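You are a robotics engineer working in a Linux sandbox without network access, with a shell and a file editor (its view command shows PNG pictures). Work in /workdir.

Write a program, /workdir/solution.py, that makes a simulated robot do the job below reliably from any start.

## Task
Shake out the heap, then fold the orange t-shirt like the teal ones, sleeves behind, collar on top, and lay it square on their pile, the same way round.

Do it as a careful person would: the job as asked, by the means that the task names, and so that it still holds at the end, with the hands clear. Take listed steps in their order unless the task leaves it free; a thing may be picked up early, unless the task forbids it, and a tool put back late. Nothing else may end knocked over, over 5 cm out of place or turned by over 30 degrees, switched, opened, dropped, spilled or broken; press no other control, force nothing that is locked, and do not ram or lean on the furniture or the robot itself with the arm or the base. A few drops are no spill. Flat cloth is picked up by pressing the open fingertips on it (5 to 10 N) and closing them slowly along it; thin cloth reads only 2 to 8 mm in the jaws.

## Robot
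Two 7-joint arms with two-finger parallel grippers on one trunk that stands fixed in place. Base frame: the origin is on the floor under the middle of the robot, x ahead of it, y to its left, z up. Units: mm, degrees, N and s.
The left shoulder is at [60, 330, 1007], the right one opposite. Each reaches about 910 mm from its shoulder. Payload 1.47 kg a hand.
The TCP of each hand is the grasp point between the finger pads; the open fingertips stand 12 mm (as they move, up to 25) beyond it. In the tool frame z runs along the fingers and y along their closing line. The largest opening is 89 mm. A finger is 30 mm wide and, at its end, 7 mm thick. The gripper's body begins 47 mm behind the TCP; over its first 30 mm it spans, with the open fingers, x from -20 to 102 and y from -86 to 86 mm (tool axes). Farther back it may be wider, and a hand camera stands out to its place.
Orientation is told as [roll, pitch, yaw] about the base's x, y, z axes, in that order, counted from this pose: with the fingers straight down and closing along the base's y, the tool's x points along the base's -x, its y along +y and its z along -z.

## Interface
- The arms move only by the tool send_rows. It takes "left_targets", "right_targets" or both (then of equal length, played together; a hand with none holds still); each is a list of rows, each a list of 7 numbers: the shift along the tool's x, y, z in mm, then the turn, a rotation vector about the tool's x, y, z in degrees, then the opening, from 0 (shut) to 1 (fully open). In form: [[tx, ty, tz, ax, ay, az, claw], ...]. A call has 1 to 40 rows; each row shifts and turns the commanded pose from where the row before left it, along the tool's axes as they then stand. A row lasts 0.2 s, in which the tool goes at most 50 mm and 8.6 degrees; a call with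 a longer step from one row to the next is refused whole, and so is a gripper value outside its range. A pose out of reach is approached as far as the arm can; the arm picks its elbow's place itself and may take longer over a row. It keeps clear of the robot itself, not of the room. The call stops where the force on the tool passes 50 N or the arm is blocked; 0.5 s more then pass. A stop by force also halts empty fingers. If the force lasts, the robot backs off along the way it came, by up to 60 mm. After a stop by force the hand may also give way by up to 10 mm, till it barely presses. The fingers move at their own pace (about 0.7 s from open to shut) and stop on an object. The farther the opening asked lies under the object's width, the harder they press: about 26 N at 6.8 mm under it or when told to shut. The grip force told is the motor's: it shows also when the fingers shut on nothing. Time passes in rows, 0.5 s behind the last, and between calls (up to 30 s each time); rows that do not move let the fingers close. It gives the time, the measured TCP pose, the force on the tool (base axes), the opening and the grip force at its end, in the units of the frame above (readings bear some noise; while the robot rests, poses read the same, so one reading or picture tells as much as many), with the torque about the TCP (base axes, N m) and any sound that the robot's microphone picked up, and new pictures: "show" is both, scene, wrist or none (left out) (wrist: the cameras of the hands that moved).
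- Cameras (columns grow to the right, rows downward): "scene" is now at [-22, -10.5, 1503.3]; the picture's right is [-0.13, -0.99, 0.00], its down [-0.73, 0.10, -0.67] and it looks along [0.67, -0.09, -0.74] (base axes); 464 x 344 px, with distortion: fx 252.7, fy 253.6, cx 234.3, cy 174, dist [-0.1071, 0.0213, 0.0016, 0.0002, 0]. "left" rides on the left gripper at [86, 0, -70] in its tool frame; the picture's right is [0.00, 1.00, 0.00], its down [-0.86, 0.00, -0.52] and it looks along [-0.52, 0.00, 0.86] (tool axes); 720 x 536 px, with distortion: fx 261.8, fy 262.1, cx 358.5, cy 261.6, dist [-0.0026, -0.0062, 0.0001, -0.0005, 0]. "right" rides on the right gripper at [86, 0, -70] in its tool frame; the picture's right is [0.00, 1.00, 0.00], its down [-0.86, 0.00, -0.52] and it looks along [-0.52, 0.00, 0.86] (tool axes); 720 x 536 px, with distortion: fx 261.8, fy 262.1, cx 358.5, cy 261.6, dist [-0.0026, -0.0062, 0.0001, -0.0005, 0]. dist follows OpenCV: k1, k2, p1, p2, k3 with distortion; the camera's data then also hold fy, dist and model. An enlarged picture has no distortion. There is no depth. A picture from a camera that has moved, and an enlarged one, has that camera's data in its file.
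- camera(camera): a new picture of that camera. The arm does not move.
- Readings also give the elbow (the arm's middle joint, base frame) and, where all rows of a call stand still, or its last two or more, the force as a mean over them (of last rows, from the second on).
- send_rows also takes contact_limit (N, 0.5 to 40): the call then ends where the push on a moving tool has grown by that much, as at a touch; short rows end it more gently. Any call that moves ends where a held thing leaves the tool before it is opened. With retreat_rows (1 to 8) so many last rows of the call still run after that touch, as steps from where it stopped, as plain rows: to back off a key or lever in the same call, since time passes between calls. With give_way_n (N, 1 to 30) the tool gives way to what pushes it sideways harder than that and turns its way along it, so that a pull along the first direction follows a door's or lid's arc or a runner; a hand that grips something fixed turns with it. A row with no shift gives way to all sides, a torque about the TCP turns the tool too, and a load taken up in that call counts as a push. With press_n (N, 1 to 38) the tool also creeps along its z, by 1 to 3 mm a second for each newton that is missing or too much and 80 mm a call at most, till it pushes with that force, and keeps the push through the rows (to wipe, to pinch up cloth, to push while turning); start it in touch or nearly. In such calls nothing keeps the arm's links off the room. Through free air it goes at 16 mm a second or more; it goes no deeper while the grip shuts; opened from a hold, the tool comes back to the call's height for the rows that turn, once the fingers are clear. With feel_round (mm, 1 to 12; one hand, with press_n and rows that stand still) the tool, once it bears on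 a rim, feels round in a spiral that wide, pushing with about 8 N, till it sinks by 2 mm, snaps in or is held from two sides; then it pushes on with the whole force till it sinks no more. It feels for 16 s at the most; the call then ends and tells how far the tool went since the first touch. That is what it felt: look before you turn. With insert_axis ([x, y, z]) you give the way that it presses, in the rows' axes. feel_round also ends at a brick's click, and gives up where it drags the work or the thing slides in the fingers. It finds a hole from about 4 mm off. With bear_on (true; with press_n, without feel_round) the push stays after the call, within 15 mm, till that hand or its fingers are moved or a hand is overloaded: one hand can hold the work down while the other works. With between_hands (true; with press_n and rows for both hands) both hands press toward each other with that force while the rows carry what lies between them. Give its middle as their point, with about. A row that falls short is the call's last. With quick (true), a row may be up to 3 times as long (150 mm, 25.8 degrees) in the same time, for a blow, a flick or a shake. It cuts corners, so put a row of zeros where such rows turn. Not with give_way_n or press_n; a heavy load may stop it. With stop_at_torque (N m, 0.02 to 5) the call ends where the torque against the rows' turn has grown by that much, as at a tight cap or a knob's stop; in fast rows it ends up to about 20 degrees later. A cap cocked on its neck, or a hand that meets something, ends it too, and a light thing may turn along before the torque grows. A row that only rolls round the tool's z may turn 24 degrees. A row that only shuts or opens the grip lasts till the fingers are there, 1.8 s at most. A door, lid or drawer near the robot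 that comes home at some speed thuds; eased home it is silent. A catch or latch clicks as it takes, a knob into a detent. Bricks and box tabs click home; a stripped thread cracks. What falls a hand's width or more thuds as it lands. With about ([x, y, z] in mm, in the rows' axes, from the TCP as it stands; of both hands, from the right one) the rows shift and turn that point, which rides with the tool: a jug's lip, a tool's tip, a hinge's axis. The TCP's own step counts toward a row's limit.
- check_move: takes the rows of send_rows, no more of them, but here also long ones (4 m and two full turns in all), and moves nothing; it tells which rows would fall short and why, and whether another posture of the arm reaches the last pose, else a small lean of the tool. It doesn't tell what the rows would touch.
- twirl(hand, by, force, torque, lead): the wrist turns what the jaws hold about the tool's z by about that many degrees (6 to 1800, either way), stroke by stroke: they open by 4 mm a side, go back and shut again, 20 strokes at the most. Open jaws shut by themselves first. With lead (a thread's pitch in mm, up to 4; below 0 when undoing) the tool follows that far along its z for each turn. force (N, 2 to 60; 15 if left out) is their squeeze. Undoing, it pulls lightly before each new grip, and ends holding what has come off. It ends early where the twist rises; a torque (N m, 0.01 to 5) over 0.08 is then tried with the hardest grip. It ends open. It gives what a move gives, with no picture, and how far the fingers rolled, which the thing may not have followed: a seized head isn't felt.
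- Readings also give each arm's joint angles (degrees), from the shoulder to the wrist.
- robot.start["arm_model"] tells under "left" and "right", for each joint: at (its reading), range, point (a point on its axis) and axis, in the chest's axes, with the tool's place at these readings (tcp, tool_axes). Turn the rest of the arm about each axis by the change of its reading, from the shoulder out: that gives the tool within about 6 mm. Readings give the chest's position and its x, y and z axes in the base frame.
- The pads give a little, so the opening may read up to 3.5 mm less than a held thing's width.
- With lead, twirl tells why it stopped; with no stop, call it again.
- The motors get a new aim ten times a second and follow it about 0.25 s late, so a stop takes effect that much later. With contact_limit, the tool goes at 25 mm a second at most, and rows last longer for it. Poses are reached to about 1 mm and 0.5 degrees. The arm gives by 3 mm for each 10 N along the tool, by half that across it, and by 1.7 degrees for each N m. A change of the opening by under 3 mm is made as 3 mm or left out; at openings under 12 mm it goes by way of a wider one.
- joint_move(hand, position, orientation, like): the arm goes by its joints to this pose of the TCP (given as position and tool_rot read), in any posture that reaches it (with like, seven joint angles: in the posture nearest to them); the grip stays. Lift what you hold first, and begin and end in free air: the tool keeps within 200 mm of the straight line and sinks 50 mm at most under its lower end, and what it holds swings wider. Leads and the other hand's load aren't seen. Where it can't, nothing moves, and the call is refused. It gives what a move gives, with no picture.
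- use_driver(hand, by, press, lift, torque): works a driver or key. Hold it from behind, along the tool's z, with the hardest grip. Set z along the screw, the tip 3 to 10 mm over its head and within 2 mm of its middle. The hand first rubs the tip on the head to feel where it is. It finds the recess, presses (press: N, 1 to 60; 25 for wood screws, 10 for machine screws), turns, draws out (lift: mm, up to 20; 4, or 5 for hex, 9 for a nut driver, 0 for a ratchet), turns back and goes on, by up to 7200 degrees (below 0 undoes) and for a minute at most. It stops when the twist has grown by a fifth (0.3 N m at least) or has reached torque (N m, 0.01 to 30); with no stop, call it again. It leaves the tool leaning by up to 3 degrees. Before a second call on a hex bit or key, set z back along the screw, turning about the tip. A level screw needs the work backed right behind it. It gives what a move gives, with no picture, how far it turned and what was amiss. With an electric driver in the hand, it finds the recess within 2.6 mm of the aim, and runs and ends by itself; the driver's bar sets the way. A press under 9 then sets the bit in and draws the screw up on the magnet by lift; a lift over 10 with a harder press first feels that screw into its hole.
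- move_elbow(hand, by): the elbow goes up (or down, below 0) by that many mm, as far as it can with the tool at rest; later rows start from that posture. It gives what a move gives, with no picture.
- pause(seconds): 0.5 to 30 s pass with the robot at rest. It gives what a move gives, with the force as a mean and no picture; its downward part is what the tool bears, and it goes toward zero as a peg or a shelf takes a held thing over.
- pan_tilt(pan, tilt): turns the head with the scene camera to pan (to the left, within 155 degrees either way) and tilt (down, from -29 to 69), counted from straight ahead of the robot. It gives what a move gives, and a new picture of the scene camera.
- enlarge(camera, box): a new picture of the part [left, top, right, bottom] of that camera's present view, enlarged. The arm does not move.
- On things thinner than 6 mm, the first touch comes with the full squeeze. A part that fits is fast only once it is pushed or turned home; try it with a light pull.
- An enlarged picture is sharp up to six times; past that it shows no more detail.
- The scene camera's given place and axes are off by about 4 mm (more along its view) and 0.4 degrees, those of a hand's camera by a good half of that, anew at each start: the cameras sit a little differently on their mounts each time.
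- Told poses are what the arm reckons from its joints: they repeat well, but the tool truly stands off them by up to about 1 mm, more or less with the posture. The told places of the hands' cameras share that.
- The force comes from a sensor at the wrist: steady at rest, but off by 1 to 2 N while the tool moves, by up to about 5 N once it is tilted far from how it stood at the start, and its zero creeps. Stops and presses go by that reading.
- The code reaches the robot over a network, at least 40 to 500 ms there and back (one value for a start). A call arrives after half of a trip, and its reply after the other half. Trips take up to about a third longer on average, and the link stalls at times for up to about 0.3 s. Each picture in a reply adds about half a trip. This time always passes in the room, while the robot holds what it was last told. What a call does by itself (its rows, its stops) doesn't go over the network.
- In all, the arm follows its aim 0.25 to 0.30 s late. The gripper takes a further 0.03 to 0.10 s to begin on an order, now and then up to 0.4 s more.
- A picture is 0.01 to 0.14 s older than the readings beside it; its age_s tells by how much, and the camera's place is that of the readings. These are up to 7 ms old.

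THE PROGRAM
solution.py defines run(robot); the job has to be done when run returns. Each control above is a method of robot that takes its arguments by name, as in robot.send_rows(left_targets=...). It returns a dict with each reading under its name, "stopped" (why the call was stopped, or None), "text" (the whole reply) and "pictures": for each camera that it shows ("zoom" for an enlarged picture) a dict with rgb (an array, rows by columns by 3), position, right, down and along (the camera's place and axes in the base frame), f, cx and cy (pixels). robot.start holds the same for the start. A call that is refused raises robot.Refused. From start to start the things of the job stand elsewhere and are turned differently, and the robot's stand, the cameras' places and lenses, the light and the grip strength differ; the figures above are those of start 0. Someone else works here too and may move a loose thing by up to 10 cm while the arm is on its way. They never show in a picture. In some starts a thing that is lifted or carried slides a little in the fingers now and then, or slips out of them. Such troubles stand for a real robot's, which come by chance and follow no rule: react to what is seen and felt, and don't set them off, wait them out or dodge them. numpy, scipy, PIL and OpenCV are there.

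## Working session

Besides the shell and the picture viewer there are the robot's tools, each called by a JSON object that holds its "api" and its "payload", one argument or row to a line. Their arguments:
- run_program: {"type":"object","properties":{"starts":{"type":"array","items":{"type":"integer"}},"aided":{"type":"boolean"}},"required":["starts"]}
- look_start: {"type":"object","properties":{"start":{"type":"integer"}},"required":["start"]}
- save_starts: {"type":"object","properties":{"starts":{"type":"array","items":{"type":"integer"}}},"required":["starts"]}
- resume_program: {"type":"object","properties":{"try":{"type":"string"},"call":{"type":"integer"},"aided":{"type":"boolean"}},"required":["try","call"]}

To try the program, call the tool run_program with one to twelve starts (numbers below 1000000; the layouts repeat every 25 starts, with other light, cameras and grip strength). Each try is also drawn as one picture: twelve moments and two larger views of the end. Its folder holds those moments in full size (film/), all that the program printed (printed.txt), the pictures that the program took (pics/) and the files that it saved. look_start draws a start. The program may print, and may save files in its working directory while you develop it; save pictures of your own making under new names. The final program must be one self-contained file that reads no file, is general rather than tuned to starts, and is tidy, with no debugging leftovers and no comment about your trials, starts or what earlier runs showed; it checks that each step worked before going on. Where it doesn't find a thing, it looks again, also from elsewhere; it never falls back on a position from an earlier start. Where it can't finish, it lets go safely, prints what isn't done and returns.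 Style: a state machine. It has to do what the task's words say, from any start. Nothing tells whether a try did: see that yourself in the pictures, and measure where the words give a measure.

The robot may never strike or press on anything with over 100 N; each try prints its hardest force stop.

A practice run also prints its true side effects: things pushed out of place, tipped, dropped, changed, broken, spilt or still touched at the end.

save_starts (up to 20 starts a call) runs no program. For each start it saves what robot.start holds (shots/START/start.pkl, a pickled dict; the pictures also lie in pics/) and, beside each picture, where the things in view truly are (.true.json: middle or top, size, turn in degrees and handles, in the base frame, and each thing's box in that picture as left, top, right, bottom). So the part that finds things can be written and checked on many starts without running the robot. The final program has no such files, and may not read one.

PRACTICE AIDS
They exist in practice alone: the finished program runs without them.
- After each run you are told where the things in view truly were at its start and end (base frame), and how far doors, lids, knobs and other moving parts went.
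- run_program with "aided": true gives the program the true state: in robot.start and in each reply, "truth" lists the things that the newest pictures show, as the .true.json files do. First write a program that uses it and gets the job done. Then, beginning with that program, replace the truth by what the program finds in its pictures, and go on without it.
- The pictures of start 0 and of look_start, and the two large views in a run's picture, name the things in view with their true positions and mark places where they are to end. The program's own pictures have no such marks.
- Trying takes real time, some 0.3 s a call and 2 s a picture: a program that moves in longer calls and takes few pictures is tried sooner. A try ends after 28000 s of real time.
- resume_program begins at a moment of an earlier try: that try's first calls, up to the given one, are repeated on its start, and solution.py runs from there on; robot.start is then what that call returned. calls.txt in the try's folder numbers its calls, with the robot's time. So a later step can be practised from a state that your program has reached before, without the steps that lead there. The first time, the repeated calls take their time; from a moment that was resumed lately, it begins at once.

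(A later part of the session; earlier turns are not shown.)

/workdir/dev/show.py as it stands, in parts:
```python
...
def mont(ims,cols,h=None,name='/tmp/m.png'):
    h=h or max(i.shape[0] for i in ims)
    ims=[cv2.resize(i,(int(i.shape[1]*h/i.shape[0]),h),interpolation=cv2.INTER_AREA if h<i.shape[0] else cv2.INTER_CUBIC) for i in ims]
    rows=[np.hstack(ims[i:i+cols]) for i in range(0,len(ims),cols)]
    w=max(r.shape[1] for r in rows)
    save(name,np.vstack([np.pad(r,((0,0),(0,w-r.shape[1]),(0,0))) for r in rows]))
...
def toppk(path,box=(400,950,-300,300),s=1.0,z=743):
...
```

{"api": "run_program", "payload": {
  "starts": [0,5,7,8,10,12,1,2,3,4,6,9],
  "aided": true
}}

```text
start 0: the program ran to its end; ended at 201 s after 80 calls; force stops 0; side effects: none; picture: runs/008_start0/film.png
truly, at the start (base frame, mm): orange t-shirt middle [641.0, -41.0, 772.0], its own corners (two of the hem, then the upper outer ends) [[562.0, -45.0, 741.0], [634.0, -36.0, 741.0], [690.0, -139.0, 741.0], [586.0, 36.0, 741.0]], the middle of its top edge [725.0, -63.0, 745.0], 21% lying open; folded teal t-shirt middle [623.0, 356.0, 771.0], turned -92.0 degrees; folded teal t-shirt middle [633.0, 345.0, 750.0], turned -95.0 degrees
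truly, at the end (base frame, mm): orange t-shirt middle [605.0, 355.0, 802.0], its own corners (two of the hem, then the upper outer ends) [[733.0, 320.0, 783.0], [695.0, 264.0, 802.0], [580.0, 313.0, 807.0], [653.0, 399.0, 793.0]], the middle of its top edge [663.0, 386.0, 797.0], 24% lying open; folded teal t-shirt middle [623.0, 356.0, 771.0], turned -92.0 degrees; folded teal t-shirt middle [633.0, 345.0, 750.0], turned -95.0 degrees; washing basket middle [828.0, -340.0, 780.0], turned -168.0 degrees

start 5: the program ran to its end; ended at 186 s after 84 calls; force stops 0; side effects: none; picture: runs/008_start5/film.png
truly, at the start (base frame, mm): orange t-shirt middle [641.0, -41.0, 772.0], its own corners (two of the hem, then the upper outer ends) [[562.0, -45.0, 741.0], [634.0, -36.0, 741.0], [690.0, -139.0, 741.0], [586.0, 36.0, 741.0]], the middle of its top edge [725.0, -63.0, 745.0], 21% lying open; folded teal t-shirt middle [635.0, 356.0, 771.0], turned -88.0 degrees; folded teal t-shirt middle [646.0, 349.0, 750.0], turned -91.0 degrees
truly, at the end (base frame, mm): orange t-shirt middle [562.0, 11.0, 753.0], its own corners (two of the hem, then the upper outer ends) [[438.0, 82.0, 752.0], [473.0, -30.0, 770.0], [575.0, -32.0, 752.0], [568.0, 67.0, 751.0]], the middle of its top edge [451.0, 14.0, 742.0], 30% lying open; folded teal t-shirt middle [635.0, 356.0, 771.0], turned -88.0 degrees; folded teal t-shirt middle [646.0, 349.0, 750.0], turned -91.0 degrees; washing basket middle [850.0, -337.0, 780.0], turned -175.0 degrees

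start 7: the program ran to its end; ended at 191 s after 82 calls; force stops 0; side effects: none; picture: runs/008_start7/film.png
truly, at the start (base frame, mm): orange t-shirt middle [641.0, -41.0, 772.0], its own corners (two of the hem, then the upper outer ends) [[562.0, -45.0, 741.0], [634.0, -36.0, 741.0], [690.0, -139.0, 741.0], [586.0, 36.0, 741.0]], the middle of its top edge [725.0, -63.0, 745.0], 21% lying open; folded teal t-shirt middle [633.0, 353.0, 771.0], turned -91.0 degrees; folded teal t-shirt middle [643.0, 343.0, 750.0], turned -94.0 degrees
truly, at the end (base frame, mm): orange t-shirt middle [654.0, 359.0, 794.0], its own corners (two of the hem, then the upper outer ends) [[701.0, 376.0, 783.0], [679.0, 335.0, 783.0], [720.0, 251.0, 761.0], [729.0, 434.0, 759.0]], the middle of its top edge [764.0, 390.0, 788.0], 32% lying open; folded teal t-shirt middle [633.0, 353.0, 771.0], turned -91.0 degrees; folded teal t-shirt middle [643.0, 343.0, 750.0], turned -94.0 degrees; washing basket middle [890.0, -333.0, 780.0], turned -177.0 degrees

start 8: the program ran to its end; ended at 183 s after 82 calls; force stops 0; side effects: none; picture: runs/008_start8/film.png
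truly, at the start (base frame, mm): orange t-shirt middle [641.0, -41.0, 772.0], its own corners (two of the hem, then the upper outer ends) [[562.0, -45.0, 741.0], [634.0, -36.0, 741.0], [690.0, -139.0, 741.0], [586.0, 36.0, 741.0]], the middle of its top edge [725.0, -63.0, 745.0], 21% lying open; folded teal t-shirt middle [605.0, 353.0, 771.0], turned -97.0 degrees; folded teal t-shirt middle [614.0, 338.0, 750.0], turned -100.0 degrees
truly, at the end (base frame, mm): orange t-shirt middle [572.0, -2.0, 755.0], its own corners (two of the hem, then the upper outer ends) [[521.0, 69.0, 795.0], [486.0, -92.0, 759.0], [564.0, -64.0, 758.0], [580.0, 26.0, 755.0]], the middle of its top edge [453.0, -5.0, 743.0], 29% lying open; folded teal t-shirt middle [605.0, 353.0, 771.0], turned -97.0 degrees; folded teal t-shirt middle [614.0, 338.0, 750.0], turned -100.0 degrees; washing basket middle [917.0, -344.0, 780.0], turned 180.0 degrees

start 10: the program ran to its end; ended at 200 s after 81 calls; force stops 0; side effects: none; picture: runs/008_start10/film.png
truly, at the start (base frame, mm): orange t-shirt middle [641.0, -41.0, 772.0], its own corners (two of the hem, then the upper outer ends) [[562.0, -45.0, 741.0], [634.0, -36.0, 741.0], [690.0, -139.0, 741.0], [586.0, 36.0, 741.0]], the middle of its top edge [725.0, -63.0, 745.0], 21% lying open
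truly, at the end (base frame, mm): orange t-shirt middle [600.0, 350.0, 802.0], its own corners (two of the hem, then the upper outer ends) [[731.0, 401.0, 800.0], [713.0, 286.0, 783.0], [605.0, 323.0, 802.0], [603.0, 416.0, 801.0]], the middle of its top edge [632.0, 286.0, 811.0], 24% lying open; folded teal t-shirt middle [634.0, 354.0, 771.0], turned -86.0 degrees; folded teal t-shirt middle [647.0, 349.0, 750.0], turned -89.0 degrees; washing basket middle [905.0, -336.0, 780.0], turned -170.0 degrees

start 12: the program ran to its end; ended at 186 s after 79 calls; force stops 0; side effects: none; picture: runs/008_start12/film.png
truly, at the start (base frame, mm): orange t-shirt middle [641.0, -41.0, 772.0], its own corners (two of the hem, then the upper outer ends) [[562.0, -45.0, 741.0], [634.0, -36.0, 741.0], [690.0, -139.0, 741.0], [586.0, 36.0, 741.0]], the middle of its top edge [725.0, -63.0, 745.0], 21% lying open; folded teal t-shirt middle [642.0, 356.0, 771.0], turned -87.0 degrees; folded teal t-shirt middle [653.0, 349.0, 750.0], turned -90.0 degrees
truly, at the end (base frame, mm): orange t-shirt middle [631.0, 349.0, 802.0], its own corners (two of the hem, then the upper outer ends) [[769.0, 415.0, 790.0], [742.0, 263.0, 778.0], [602.0, 254.0, 819.0], [747.0, 413.0, 783.0]], the middle of its top edge [694.0, 387.0, 815.0], 28% lying open; folded teal t-shirt middle [642.0, 356.0, 771.0], turned -87.0 degrees; folded teal t-shirt middle [653.0, 349.0, 750.0], turned -90.0 degrees; washing basket middle [886.0, -340.0, 780.0], turned 172.0 degrees

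start 1: the program crashed; ended at 84 s after 32 calls; force stops 1, the hardest at 66 N; side effects: none; picture: runs/008_start1/film.png
truly, at the start (base frame, mm): orange t-shirt middle [635.0, -59.0, 772.0], its own corners (two of the hem, then the upper outer ends) [[714.0, -54.0, 741.0], [642.0, -63.0, 741.0], [586.0, 39.0, 741.0], [690.0, -136.0, 741.0]], the middle of its top edge [551.0, -37.0, 745.0], 20% lying open
truly, at the end (base frame, mm): orange t-shirt middle [697.0, 162.0, 753.0], its own corners (two of the hem, then the upper outer ends) [[743.0, 159.0, 762.0], [478.0, 194.0, 753.0], [682.0, 165.0, 741.0], [817.0, 207.0, 741.0]], the middle of its top edge [784.0, 155.0, 743.0], 38% lying open; washing basket middle [875.0, -298.0, 780.0], turned 170.0 degrees
solution.py:248: RuntimeWarning: All-NaN slice encountered
  lo, hi = sides(v, v.shirt, o, d, np.arange(u - 12, u + 13.)); e = np.nanmax(hi if sg > 0 else -lo)
Traceback (most recent call last):
  File "solution.py", line 339, in run
    for w in V['order']: flap(b, v, o, d, sg, 325 if w == 's' else V['uh'], V['op'], V, w)
                         ~~~~^^^^^^^^^^^^^^^^^^^^^^^^^^^^^^^^^^^^^^^^^^^^^^^^^^^^^^^^^^^^^
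  File "solution.py", line 251, in flap
    p = contact(h, o + d * u + n * (e + 3 - gap / 2), spin, op)
  File "solution.py", line 36, in contact
    p = reachable(h, p, d)
  File "solution.py", line 26, in reachable
    q = p.copy(); q[3:5] += k * d; s = span(h, q)
                                       ~~~~^^^^^^
  File "solution.py", line 17, in span
    z = axes(p)[:, 2]; a = np.array(p[:3]) - (247 + TIP) * z - SH[h]
        ~~~~^^^
  File "solution.py", line 15, in axes
    return (Rot.from_rotvec([p[4], -p[3], 0], degrees=True) * Rot.from_euler('z', p[5], degrees=True)).as_matrix() @ np.diag([1., -1, -1])
            ~~~~~~~~~~~~~~~~~~~~~~~~~~~~~~~~~~~~~~~~~~~~~~~~^~~~~~~~~~~~~~~~~~~~~~~~~~~~~~~~~~~~~~~~~
  File "scipy/spatial/transform/_rotation.pyx", line 2692, in scipy.spatial.transform._rotation.Rotation.__mul__
  File "scipy/spatial/transform/_rotation.pyx", line 870, in scipy.spatial.transform._rotation.Rotation.__init__
ValueError: Found zero norm quaternions in `quat`.

start 2: the program ran to its end; ended at 188 s after 80 calls; force stops 0; side effects: none; picture: runs/008_start2/film.png
truly, at the start (base frame, mm): orange t-shirt middle [635.0, -59.0, 772.0], its own corners (two of the hem, then the upper outer ends) [[714.0, -54.0, 741.0], [642.0, -63.0, 741.0], [586.0, 39.0, 741.0], [690.0, -136.0, 741.0]], the middle of its top edge [551.0, -37.0, 745.0], 20% lying open; folded teal t-shirt middle [643.0, 349.0, 771.0], turned -69.0 degrees; folded teal t-shirt middle [655.0, 347.0, 750.0], turned -72.0 degrees
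truly, at the end (base frame, mm): orange t-shirt middle [661.0, 342.0, 796.0], its own corners (two of the hem, then the upper outer ends) [[704.0, 442.0, 783.0], [774.0, 372.0, 742.0], [773.0, 306.0, 765.0], [620.0, 445.0, 793.0]], the middle of its top edge [684.0, 381.0, 808.0], 30% lying open; folded teal t-shirt middle [643.0, 349.0, 771.0], turned -69.0 degrees; folded teal t-shirt middle [655.0, 347.0, 750.0], turned -72.0 degrees; washing basket middle [896.0, -339.0, 780.0], turned -171.0 degrees

start 3: the program crashed; ended at 81 s after 30 calls; force stops 0; side effects: none; picture: runs/008_start3/film.png
truly, at the start (base frame, mm): orange t-shirt middle [635.0, -59.0, 772.0], its own corners (two of the hem, then the upper outer ends) [[714.0, -54.0, 741.0], [642.0, -63.0, 741.0], [586.0, 39.0, 741.0], [690.0, -136.0, 741.0]], the middle of its top edge [551.0, -37.0, 745.0], 20% lying open
truly, at the end (base frame, mm): orange t-shirt middle [694.0, 155.0, 757.0], its own corners (two of the hem, then the upper outer ends) [[737.0, 155.0, 782.0], [469.0, 170.0, 765.0], [744.0, 179.0, 761.0], [810.0, 125.0, 746.0]], the middle of its top edge [758.0, 183.0, 741.0], 31% lying open; washing basket middle [827.0, -330.0, 780.0], turned 177.0 degrees
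solution.py:248: RuntimeWarning: All-NaN slice encountered
  lo, hi = sides(v, v.shirt, o, d, np.arange(u - 12, u + 13.)); e = np.nanmax(hi if sg > 0 else -lo)
Traceback (most recent call last):
  File "solution.py", line 339, in run
    for w in V['order']: flap(b, v, o, d, sg, 325 if w == 's' else V['uh'], V['op'], V, w)
                         ~~~~^^^^^^^^^^^^^^^^^^^^^^^^^^^^^^^^^^^^^^^^^^^^^^^^^^^^^^^^^^^^^
  File "solution.py", line 251, in flap
    p = contact(h, o + d * u + n * (e + 3 - gap / 2), spin, op)
  File "solution.py", line 36, in contact
    p = reachable(h, p, d)
  File "solution.py", line 26, in reachable
    q = p.copy(); q[3:5] += k * d; s = span(h, q)
                                       ~~~~^^^^^^
  File "solution.py", line 17, in span
    z = axes(p)[:, 2]; a = np.array(p[:3]) - (247 + TIP) * z - SH[h]
        ~~~~^^^
  File "solution.py", line 15, in axes
    return (Rot.from_rotvec([p[4], -p[3], 0], degrees=True) * Rot.from_euler('z', p[5], degrees=True)).as_matrix() @ np.diag([1., -1, -1])
            ~~~~~~~~~~~~~~~~~~~~~~~~~~~~~~~~~~~~~~~~~~~~~~~~^~~~~~~~~~~~~~~~~~~~~~~~~~~~~~~~~~~~~~~~~
  File "scipy/spatial/transform/_rotation.pyx", line 2692, in scipy.spatial.transform._rotation.Rotation.__mul__
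  File "scipy/spatial/transform/_rotation.pyx", line 870, in scipy.spatial.transform._rotation.Rotation.__init__
ValueError: Found zero norm quaternions in `quat`.

start 4: the program ran to its end; ended at 181 s after 82 calls; force stops 1, the hardest at 50 N; side effects: none; picture: runs/008_start4/film.png
truly, at the start (base frame, mm): orange t-shirt middle [635.0, -59.0, 772.0], its own corners (two of the hem, then the upper outer ends) [[714.0, -54.0, 741.0], [642.0, -63.0, 741.0], [586.0, 39.0, 741.0], [690.0, -136.0, 741.0]], the middle of its top edge [551.0, -37.0, 745.0], 20% lying open
truly, at the end (base frame, mm): orange t-shirt middle [543.0, 1.0, 754.0], its own corners (two of the hem, then the upper outer ends) [[447.0, -116.0, 743.0], [453.0, 68.0, 753.0], [508.0, 70.0, 746.0], [597.0, -71.0, 770.0]], the middle of its top edge [504.0, 8.0, 764.0], 35% lying open; folded teal t-shirt middle [642.0, 356.0, 771.0], turned -87.0 degrees; folded teal t-shirt middle [653.0, 349.0, 750.0], turned -90.0 degrees; washing basket middle [835.0, -363.0, 780.0], turned -177.0 degrees

start 6: the program ran to its end; ended at 208 s after 79 calls; force stops 0; side effects: none; picture: runs/008_start6/film.png
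truly, at the start (base frame, mm): orange t-shirt middle [635.0, -59.0, 772.0], its own corners (two of the hem, then the upper outer ends) [[714.0, -54.0, 741.0], [642.0, -63.0, 741.0], [586.0, 39.0, 741.0], [690.0, -136.0, 741.0]], the middle of its top edge [551.0, -37.0, 745.0], 20% lying open; folded teal t-shirt middle [639.0, 356.0, 771.0], turned -92.0 degrees; folded teal t-shirt middle [649.0, 345.0, 750.0], turned -95.0 degrees
truly, at the end (base frame, mm): orange t-shirt middle [647.0, 354.0, 802.0], its own corners (two of the hem, then the upper outer ends) [[680.0, 387.0, 793.0], [701.0, 324.0, 783.0], [750.0, 269.0, 753.0], [733.0, 393.0, 792.0]], the middle of its top edge [732.0, 366.0, 792.0], 27% lying open; folded teal t-shirt middle [639.0, 356.0, 771.0], turned -92.0 degrees; folded teal t-shirt middle [649.0, 345.0, 750.0], turned -95.0 degrees; washing basket middle [878.0, -361.0, 780.0], turned -176.0 degrees

start 9: the program ran to its end; ended at 189 s after 79 calls; force stops 1, the hardest at 50 N; side effects: none; picture: runs/008_start9/film.png
truly, at the start (base frame, mm): orange t-shirt middle [635.0, -59.0, 772.0], its own corners (two of the hem, then the upper outer ends) [[714.0, -54.0, 741.0], [642.0, -63.0, 741.0], [586.0, 39.0, 741.0], [690.0, -136.0, 741.0]], the middle of its top edge [551.0, -37.0, 745.0], 20% lying open; folded teal t-shirt middle [633.0, 357.0, 771.0], turned -92.0 degrees; folded teal t-shirt middle [643.0, 347.0, 750.0], turned -94.0 degrees
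truly, at the end (base frame, mm): orange t-shirt middle [649.0, 356.0, 804.0], its own corners (two of the hem, then the upper outer ends) [[705.0, 403.0, 784.0], [696.0, 339.0, 793.0], [755.0, 267.0, 770.0], [762.0, 361.0, 796.0]], the middle of its top edge [718.0, 338.0, 783.0], 25% lying open; folded teal t-shirt middle [633.0, 357.0, 771.0], turned -92.0 degrees; folded teal t-shirt middle [643.0, 347.0, 750.0], turned -94.0 degrees; washing basket middle [897.0, -337.0, 780.0], turned 172.0 degrees
```

```bash
cd /workdir/runs; for d in 008_*; do echo $d $(grep '^\[' $d/log.txt | tail -1) $(tail -1 $d/printed.txt | cut -c1-100); grep '!!' $d/log.txt | grep -v "changed by" | cut -c1-150 | head -4; done
```

```text
008_start0 [final] t=200.3 wall=1651
008_start1 [pass2] t=83.2 wall=945 ValueError: Found zero norm quaternions in `quat`.
  !! ['stopped in row 12 (right hand): the force on the tool passed its limit at 66 N (the readings are from after the stop); the commanded pose is no
  !! ['the right forearm leant on something, up to 35 N']
008_start10 [final] t=199.7 wall=1547
008_start12 [final] t=185.5 wall=1565
008_start2 [final] t=187.9 wall=1544
008_start3 [pass2] t=79.7 wall=750 ValueError: Found zero norm quaternions in `quat`.
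008_start4 [final] t=180.4 wall=1281
  !! ['stopped in row 10 (right hand): the force on the tool passed its limit at 50 N (the readings are from after the stop); the commanded pose is no
  !! ['left hand out of reach, approached as far as the arm can: row 7 (row 7: joint 5 at its end (1 is at the shoulder); short by 31.0 mm and 3.0 deg
  !! ['left hand out of reach, approached as far as the arm can: row 3 (row 3: joint 6 at its end (1 is at the shoulder); short by 23.0 mm and 7.0 deg
  !! ['left hand out of reach, approached as far as the arm can: row 7 (row 7: joint 6 at its end (1 is at the shoulder); short by 6.0 mm and 2.0 degr
008_start5 [final] t=185.2 wall=1418
  !! ['left hand out of reach, approached as far as the arm can: row 7 (row 7: the arm is stretched; short by 31.0 mm and 4.0 degrees)']
  !! ['left hand out of reach, approached as far as the arm can: row 3 (row 3: joint 6 at its end (1 is at the shoulder); short by 22.0 mm and 7.0 deg
  !! ['left hand out of reach, approached as far as the arm can: row 7 (row 7: joint 6 at its end (1 is at the shoulder); short by 4.0 mm and 1.0 degr
  !! ['left hand out of reach, approached as far as the arm can: row 1 (row 1: joint 6 at its end (1 is at the shoulder); short by 5.0 mm and 4.0 degr
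008_start6 [final] t=207.1 wall=1498
008_start7 [final] t=190.5 wall=1445
008_start8 [final] t=182.7 wall=1440
  !! ['left hand out of reach, approached as far as the arm can: row 7 (row 7: the arm is stretched; short by 31.0 mm and 3.0 degrees)']
  !! ['left hand out of reach, approached as far as the arm can: row 3 (row 3: joint 6 at its end (1 is at the shoulder); short by 21.0 mm and 7.0 deg
  !! ['left hand out of reach, approached as far as the arm can: row 5 (row 5: joint 6 at its end (1 is at the shoulder); short by 8.0 mm and 2.0 degr
  !! ['left hand out of reach, approached as far as the arm can: row 1 (row 1: joint 6 at its end (1 is at the shoulder); short by 10.0 mm and 7.0 deg
008_start9 [final] t=188.9 wall=1436
  !! ['stopped in row 9 (right hand): the force on the tool passed its limit at 50 N (the readings are from after the stop); the commanded pose is now
```

```bash
cd /workdir; cat >> dev/show.py <<'EOF'
def stages(run,starts,tags,h=300):
    ims=[]
    for s in starts:
        fs=sorted(glob.glob(f'/workdir/runs/{run}_start{s}/*.pkl')); fs=[f for f in fs if any(f[:-4].endswith(t) for t in tags)]
        row=[toppk(f,(450,850,180,520),1.0,800) if 'final' in f else toppk(f,(410,910,-230,230)) for f in fs]
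        ims.append(np.hstack([cv2.resize(i,(int(i.shape[1]*h/i.shape[0]),h),interpolation=cv2.INTER_AREA) for i in row]))
    mont(ims,1,h)
EOF
python3 -c "
import sys;sys.path.insert(0,'dev')
from show import *
stages('008',[0,5,7,8,10,12],['pass2','side','half','final'],300)"
```

```text
(no output)
```

View /tmp/m.png

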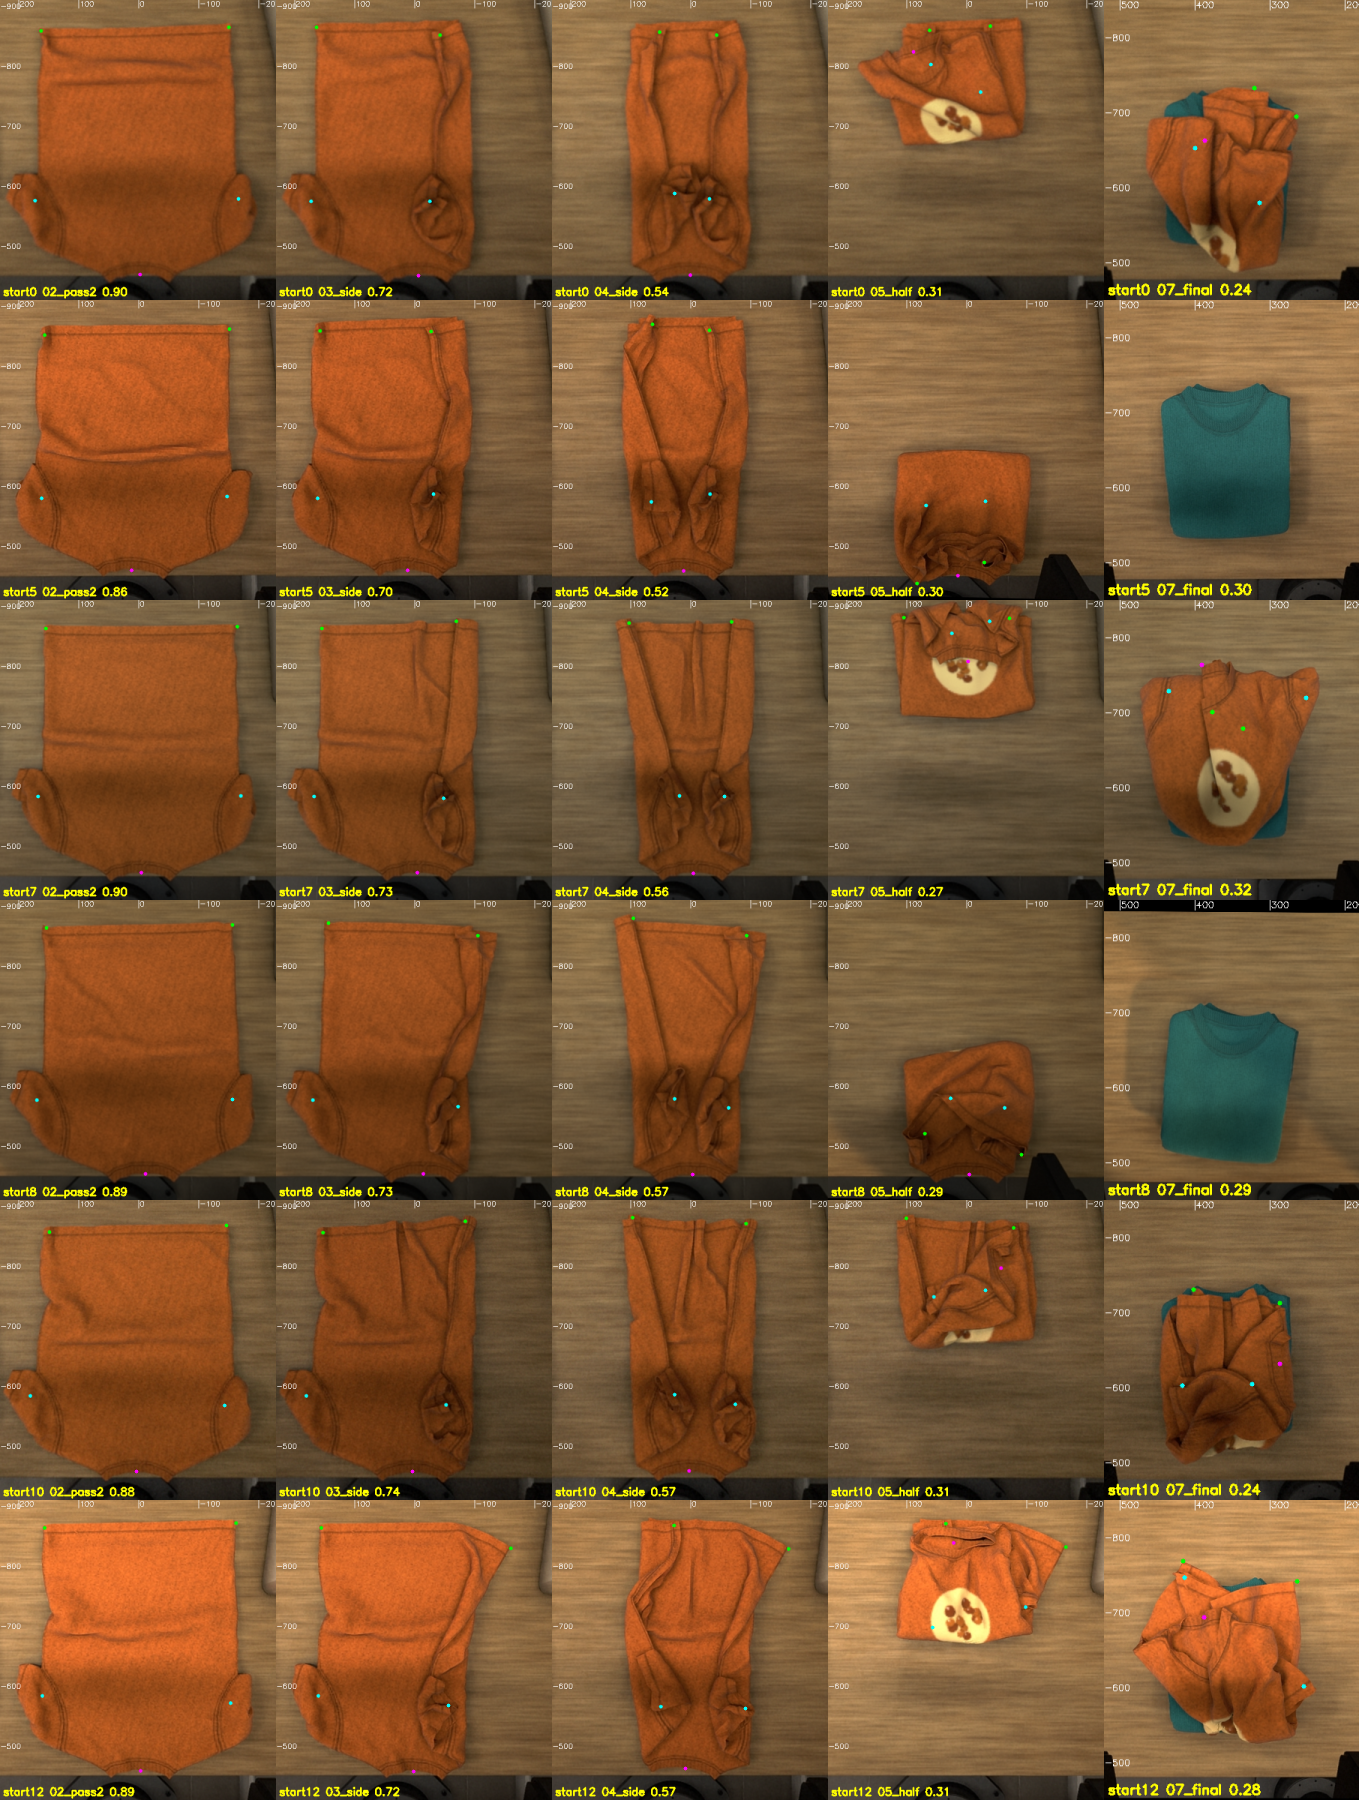

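```bash
cd /workdir; ls; ls dev runs; cat dev/lib3.py
```

```text
dev
pics
runs
shots
solution.py
start0
dev:
cam.py
e1.py
e2.py
e3.py
e4.py
e5.py
fs.py
lib0.py
lib1.py
lib2.py
lib3.py
mock.py
show.py

runs:
002_start1
004_start0
005_start0
005_start1
005_start5
005_start6
006_start5
007_start0
007_start1
007_start2
007_start3
007_start5
007_start7
008_start0
008_start1
008_start10
008_start12
008_start2
008_start3
008_start4
008_start5
008_start6
008_start7
008_start8
008_start9
import time, pickle
import numpy as np, cv2
from scipy import ndimage
from scipy.spatial.transform import Rotation as Rot
HANDS = ('left', 'right')
SH = {'left': np.array([60., 330, 1007]), 'right': np.array([60., -330, 1007])}
TIP = 25.0; ZT = 740.0; N = None
_log = open('log.txt', 'w')
def print(*a):
    _log.write(' '.join(map(str, a)) + '\n'); _log.flush()
def unit(deg): return np.array([np.cos(np.radians(deg)), np.sin(np.radians(deg))])
def bearing(v): return float(np.degrees(np.arctan2(v[1], v[0])))
def perp(v): return np.array([-v[1], v[0]])
def axes(p):
    return (Rot.from_rotvec([p[4], -p[3], 0], degrees=True) * Rot.from_euler('z', p[5], degrees=True)).as_matrix() @ np.diag([1., -1, -1])
def span(h, p):
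    z = axes(p)[:, 2]; a = np.array(p[:3]) - (247 + TIP) * z - SH[h]
    az = a @ z
    return np.hypot(az, np.sqrt(a @ a - az * az) - 76)
def P(xy, z, lean=(0, 0), spin=0, claw=0): return np.array([xy[0], xy[1], z, lean[0], lean[1], spin, claw], float)
def reachable(h, p, d=None, lim=622):
    """add lean along d till in reach"""
    d = unit(bearing(p[:2] - SH[h][:2]) * 0.6) if d is None else d
    best = None
    for k in np.arange(0, 80, 1.0):
        q = p.copy(); q[3:5] += k * d; s = span(h, q)
        if s <= lim: return q
        if best is None or s < best[0]: best = (s, q)
    return best[1]
def low(p):
    """height of the fingertip centre over the lowest finger corner"""
    R = axes(p); return 15 * abs(R[2, 0]) + (44.5 * p[6] + 7) * abs(R[2, 1])
def contact(h, xy, spin, claw, lean=(0, 0), z0=ZT):
    p = P(xy, z0 + 45, lean, spin, claw)
    d = unit(spin); d = d * np.sign(d @ (p[:2] - SH[h][:2]))
    p = reachable(h, p, d)
    R = axes(p); tilt = np.degrees(np.arcsin(R[2, 0]))
    p[:2] += 13 * R[:2, 0] * np.clip(tilt / 15, -1, 1)
    p = reachable(h, p, d, 628); p[2] = z0 + low(p)
    return p
def moved(p, dxy=(0, 0), dz=0, claw=None):
    q = p.copy(); q[:2] += dxy; q[2] += dz
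    if claw is not None: q[6] = claw
    return q
# ---------------------------------------------------------------- vision
X0, X1, Y0, Y1 = 330, 1030, -560, 620
def project(pic, Pt):
    Pt = np.asarray(Pt, np.float32) - np.float32(pic['position'])
    z = np.maximum(Pt @ np.float32(pic['along']), 1)
    x = Pt @ np.float32(pic['right']) / z; y = Pt @ np.float32(pic['down']) / z
    k1, k2, p1, p2, k3 = map(float, pic.get('dist', [0] * 5))
    r = x * x + y * y; bad = r > 3.5; r = np.minimum(r, 3.5)
    g = 1 + r * (k1 + r * (k2 + r * k3))
    u = x * g + 2 * p1 * x * y + p2 * (r + 2 * x * x); v = y * g + p1 * (r + 2 * y * y) + 2 * p2 * x * y
    return np.where(bad, -9, pic['f'] * u + pic['cx']).astype(np.float32), np.where(bad, -9, pic.get('fy', pic['f']) * v + pic['cy']).astype(np.float32)
class View:
    def __init__(s, pics, z, wood=None):
        X, Y = np.mgrid[X0:X1, Y0:Y1].astype(np.float32); G = np.stack([X, Y, 0 * X + z], -1)
        s.rgb = np.zeros(X.shape + (3,), np.uint8); s.seen = np.zeros(X.shape, bool); s.eye = np.array(pics[0]['position'], float); s.z = z
        for p in pics:
            u, v = project(p, G); H, W = p['rgb'].shape[:2]
            ok = (u > 1) & (u < W - 2) & (v > 1) & (v < H - 2)
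            s.rgb[ok] = cv2.remap(np.ascontiguousarray(p['rgb']), u, v, cv2.INTER_LINEAR)[ok]; s.seen |= ok
        L = np.log(cv2.GaussianBlur(s.rgb.astype(np.float32), (0, 0), 1.2) + 4)
        a, b = L[..., 0] - L[..., 1], L[..., 1] - L[..., 2]; s.lum = L[..., 1]
        lit = s.seen & (s.rgb.max(2) > 28)
        if wood is None:
            k = lit & (a > 0.08) & (b > 0.15) & (a < 0.5)
            wood = np.median(a[k]), np.median(b[k])
        s.wood = wood; s.a, s.b = a - wood[0], b - wood[1]
        s.orange = lit & (s.a > 0.2) & (s.b > -0.1)
        s.teal = lit & (s.a < -0.55)
        s.shirt = blob(s.orange, 7)
    def local(s, img, o, d, us, vs):
        U, V = np.meshgrid(us, vs, indexing='ij'); n = perp(d)
        return cv2.remap(img.astype(np.float32), np.float32(o[1] + U * d[1] + V * n[1] - Y0), np.float32(o[0] + U * d[0] + V * n[0] - X0), cv2.INTER_LINEAR)
def disc(r): return cv2.getStructuringElement(cv2.MORPH_ELLIPSE, (2 * r + 1,) * 2)
def blob(m, r):
    m = cv2.morphologyEx(cv2.morphologyEx(np.uint8(m), cv2.MORPH_OPEN, disc(2)), cv2.MORPH_CLOSE, disc(r))
    n, lab, st, _ = cv2.connectedComponentsWithStats(m)
    if n < 2: return m > 0
    return ndimage.binary_fill_holes(lab == 1 + np.argmax(st[1:, 4]))
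def points(m): return np.argwhere(m) + np.array([X0, Y0], float)
def outline(m):
    c = max(cv2.findContours(np.uint8(m), cv2.RETR_EXTERNAL, cv2.CHAIN_APPROX_NONE)[0], key=len)[:, 0]
    return c[:, ::-1] + np.array([X0, Y0], float)
def sides(v, m, o, d, us):
    vs = np.arange(-280, 281.); M = v.local(m, o, d, us, vs) > 0.5
    ok = M.any(1)
    return np.where(ok, vs[M.argmax(1)], np.nan), np.where(ok, vs[::-1][M[:, ::-1].argmax(1)], np.nan)
def ends(v, m, o, d, vs):
    us = np.arange(-300, 600.); M = v.local(m, o, d, us, vs).T > 0.5
    ok = M.any(1)
    return np.where(ok, us[M.argmax(1)], np.nan), np.where(ok, us[::-1][M[:, ::-1].argmax(1)], np.nan)
def find_hem(v):
    c = points(v.shirt).mean(0); g = np.arange(-420, 421, 4.); best = (-9,)
    for ang in range(0, 360, 3):
        d = unit(ang); M = v.local(v.shirt, c, d, g, g)
        box = lambda h, w, ay: cv2.boxFilter(M, -1, (w, h), anchor=(w // 2, ay), normalize=False, borderType=cv2.BORDER_CONSTANT)
        inner, outer = box(30, 77, 0), box(36, 89, 6)
        sc = (inner - 1.5 * (outer - inner)) / (30 * 77)
        i, j = np.unravel_index(sc.argmax(), sc.shape)
        if sc[i, j] > best[0]: best = (sc[i, j], c + g[i] * d + g[j] * perp(d), d)
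    sc, o, d = best
    for _ in range(2):
        us = np.arange(30, 200, 5.); lo, hi = sides(v, v.shirt, o, d, us); k = np.abs(hi - lo - np.nanmedian(hi - lo)) < 8
        if k.sum() < 8: break
        sl, off = np.polyfit(us[k], (lo + hi)[k] / 2, 1)
        o = o + off * perp(d); d = unit(bearing(d) + np.degrees(np.arctan(sl)))
        o = o + d * np.nanmedian(ends(v, v.shirt, o, d, np.arange(-130, 131, 10.))[0])
    return sc, o, d, np.nanmedian(hi - lo)
def rect(m):
    (cx, cy), (w, h), a = cv2.minAreaRect(np.float32(outline(m)))
    return np.array([cx, cy]), (w, h), a
# ---------------------------------------------------------------- robot
class Bot:
    def __init__(s, robot, poses=None):
        s.r = robot; s.last = robot.start; s.t0 = time.time(); s.n = 0; s.wood = None
        s.cmd = {h: P(s.pos(h), s.pos(h)[2], (0, 0), -180 if h == 'left' else 180, 1) for h in HANDS}
        for h, p in (poses or {}).items(): s.cmd[h][3:] = p
        s.truth = None; s.pile = None; s.note(robot.start)
    def note(s, l):
        for t in l.get('truth', []) or []:
            if 'orange' in t['name']: s.truth = t
            if 'teal' in t['name'] and t['centre'][2] > 765: s.pile = t
    def pos(s, h): return np.array(s.last[h + '_position'], float) + TIP * s.rot(h)[:, 2]
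    def rot(s, h): return Rot.from_euler('xyz', s.last[h + '_tool_rot'], degrees=True).as_matrix() @ np.diag([-1., 1, -1])
    def now(s, h): return np.r_[s.pos(h), s.cmd[h][3:]]
    def log(s, tag, hands=HANDS, truth=True):
        l = s.last
        print('[%s] t=%.1f wall=%.0f' % (tag, l['clock'], time.time() - s.t0))
        for h in hands:
            print('    ', h[0], s.pos(h).round(1).tolist(), s.cmd[h][3:].round(1).tolist(), 'F', l[h + '_ft_force'], 'op', l[h + '_opening'], 'q', np.round(l[h + '_joint angles']).astype(int).tolist())
        if s.truth and truth: print('     T', np.int_(s.truth['own_corners']).tolist(), s.truth['neck'], s.truth['lies_open'], s.truth['top_z'])
    def take(s, reply):
        s.last = reply; s.note(reply)
        extra = [t for t in reply['text'].split('\n') if t and not any(t.startswith(k) for k in ('clock', 'left_', 'right_', 'chest', 'head', 'left joints', 'right joints', 'stops so'))]
        if extra: print('  !!', extra)
        return reply
    def go(s, *legs, step=48, turn=8.3, auto=True, **kw):
        hs = [h for h in HANDS if any(h in l for l in legs)]
        cur = {h: s.now(h) for h in hs}
        way = {h: [] for h in hs}
        for leg in legs:
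            goal = {h: np.array(leg.get(h, cur[h]), float) for h in hs}; n = leg.get('n', 1)
            for h in hs:
                if auto and h in leg: goal[h] = reachable(h, goal[h], lim=630)
                d = goal[h] - cur[h]
                ang = np.hypot(np.hypot(d[3], d[4]), d[5]) * 1.03 + 0.3 * min(np.hypot(d[3], d[4]), abs(d[5]))
                n = max(n, int(np.ceil((np.linalg.norm(d[:3]) + TIP * np.radians(np.hypot(d[3], d[4]))) / leg.get('step', step))), int(np.ceil(ang / leg.get('turn', turn))))
            for h in hs: way[h] += [cur[h] + (goal[h] - cur[h]) * (i + 1) / n for i in range(n)]
            cur = goal
        rows = {}
        for h in hs:
            p, R = np.array(s.last[h + '_position'], float), s.rot(h); rows[h] = []
            if np.degrees(Rot.from_matrix(R.T @ axes(s.cmd[h])).magnitude()) < 1.0: R = axes(s.cmd[h])
            for w in way[h]:
                if span(h, w) > 636: w[:] = reachable(h, w, lim=636)
                Q = axes(w); q = w[:3] - TIP * Q[:, 2]
                rv = Rot.from_matrix(R.T @ Q).as_rotvec(degrees=True)
                if not kw.get('quick') and np.linalg.norm(rv) > 8.55: rv *= 8.55 / np.linalg.norm(rv)
                if not kw.get('quick') and np.linalg.norm(q - p) > 49.8: q = p + (q - p) * 49.8 / np.linalg.norm(q - p)
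                rows[h].append([*map(float, R.T @ (q - p)), *map(float, rv), float(np.clip(w[6], 0, 1))])
                p, R = q, R @ Rot.from_rotvec(rv, degrees=True).as_matrix()
        n = len(rows[hs[0]]); show = kw.pop('show', 'none')
        for i in range(0, n, 40):
            s.take(s.r.send_rows(**{h + '_targets': r[i:i + 40] for h, r in rows.items()}, show=show if i + 40 >= n else 'none', **kw))
            if s.last['stopped']: break
        for h in hs:
            err = [Rot.from_matrix(s.rot(h).T @ axes(w)).magnitude() + 1e-3 * np.linalg.norm(w[:3] - s.pos(h)) for w in way[h]]
            k = len(err) - 1 if err[-1] < 0.04 else int(np.argmin(err))
            s.cmd[h] = way[h][k]
        return s.last
    def keep(s, tag, pics):
        s.n += 1
        pickle.dump(dict(pictures=pics, T=s.truth, P=s.pile), open('%02d_%s.pkl' % (s.n, tag), 'wb'))
    def ready(s):
        for h, y in (('right', -260), ('left', 230)):
            s.take(s.r.joint_move(hand=h, position=[540, y, 980], orientation=[0, 0, 180], like=[12, 10, 5, 115, 0, 50, 15])); s.cmd[h][3:6] = 0
    def pinch(s, Ps, press=7, hover=60, show='none', drift=None, via=None):
        at = lambda dz: {h: moved(p, dz=dz) for h, p in Ps.items()}
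        s.go(*(via or []), at(hover), at(18), dict(at(7), n=2))
        for i in range(3):
            s.take(s.r.send_rows(**{h + '_targets': [[0, 0, 0, 0, 0, 0, float(p[6])]] * 3 for h, p in Ps.items()}, press_n=press))
            if all(s.last[h + '_ft_force'][2] > 0.4 * press for h in Ps): break
        s.log('press', list(Ps), False)
        rows = {}
        for h, p in Ps.items():
            d = axes(p).T @ np.r_[(drift or {}).get(h, (0, 0)), 0]
            rows[h + '_targets'] = [[*map(float, d / 4), 0, 0, 0, float(p[6] * f)] for f in (.78, .56, .34, 0)]
        s.take(s.r.send_rows(**rows, press_n=press, show=show))
        for h in Ps: s.cmd[h][6] = 0
        s.log('pinched', list(Ps))
    def release(s, hands, op=0.3, up=60, sweep=None, show='none'):
        Ps = {h: s.now(h) for h in hands}; sw = lambda h: (sweep or {}).get(h, np.zeros(2))
        s.go(dict({h: moved(p, sw(h) * 0.3, 2, op) for h, p in Ps.items()}, n=3), dict({h: moved(p, sw(h), 4, op) for h, p in Ps.items()}, n=3), {h: moved(p, sw(h), up, op) for h, p in Ps.items()}, show=show)
    def look(s, tag, z=743, at=(610, 50, 1150), box=(130, 0, 590, 342)):
        legs = dict(left=P(at, at[2], (18, 0), 0, 1))
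        if s.pos('right')[1] > -285: legs['right'] = P((530, -300), 930, claw=s.cmd['right'][6])
        s.go(legs)
        a = s.r.camera(camera='left'); b = s.r.enlarge(camera='left', box=list(box)); s.note(a); s.log(tag, [])
        pics = dict(left=a['pictures']['left'], zoom=b['pictures']['zoom']); s.keep(tag, pics)
        v = View([pics['left'], pics['zoom']], z, s.wood); s.wood = v.wood
        return v
def both(x, w, z, lean=0, yc=0, spin=0, claw=0, **k):
    return {**{h: reachable(h, P((x, yc + sg * w), z, (lean, 0), sg * spin, claw), lim=612) for h, sg in (('left', 1), ('right', -1))}, **k}
def stretch(b, wmax, slack=6):
    b.go({h: moved(b.now(h), (0, sg * (wmax - (b.pos('left')[1] - b.pos('right')[1]) / 2))) for h, sg in (('left', 1), ('right', -1))}, contact_limit=3, step=5); b.log('taut')
    return (b.pos('left')[1] - b.pos('right')[1]) / 2 - slack
def shake(b, x, w, z, yc=0, spin=0):
    top = both(x, w, z + 80, yc=yc, spin=spin); bot = {h: moved(p, dz=-100) for h, p in top.items()}
    b.go(top); b.go(bot, bot, top, top, bot, bot, step=140, quick=True, show='scene'); b.log('shaken')
def lay(b, w, x_from, x_to, L, yc=0, spin=0, lean_end=0, sweep=0):
    sg = np.sign(x_to - x_from); z1 = ZT + L + 10; xm = x_to - sg * 35
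    end = both(x_to, w, ZT + 30, lean_end, yc, spin, step=20)
    for h in HANDS: end[h][2] = ZT + 6 + low(moved(end[h], claw=0.3))
    legs = [both(x_from, w, z1, 0, yc, spin)]; legs.append(dict(legs[0], n=2))
    for f in (1 / 3, 2 / 3, 1): legs.append(both(x_from + f * (xm - x_from), w, z1 + f * (end['left'][2] + 22 - z1), lean_end * f, yc, spin, step=38))
    b.go(*legs, end); b.log('laid'); b.release(HANDS, sweep={h: np.array([sg * sweep, 0]) for h in HANDS})
```

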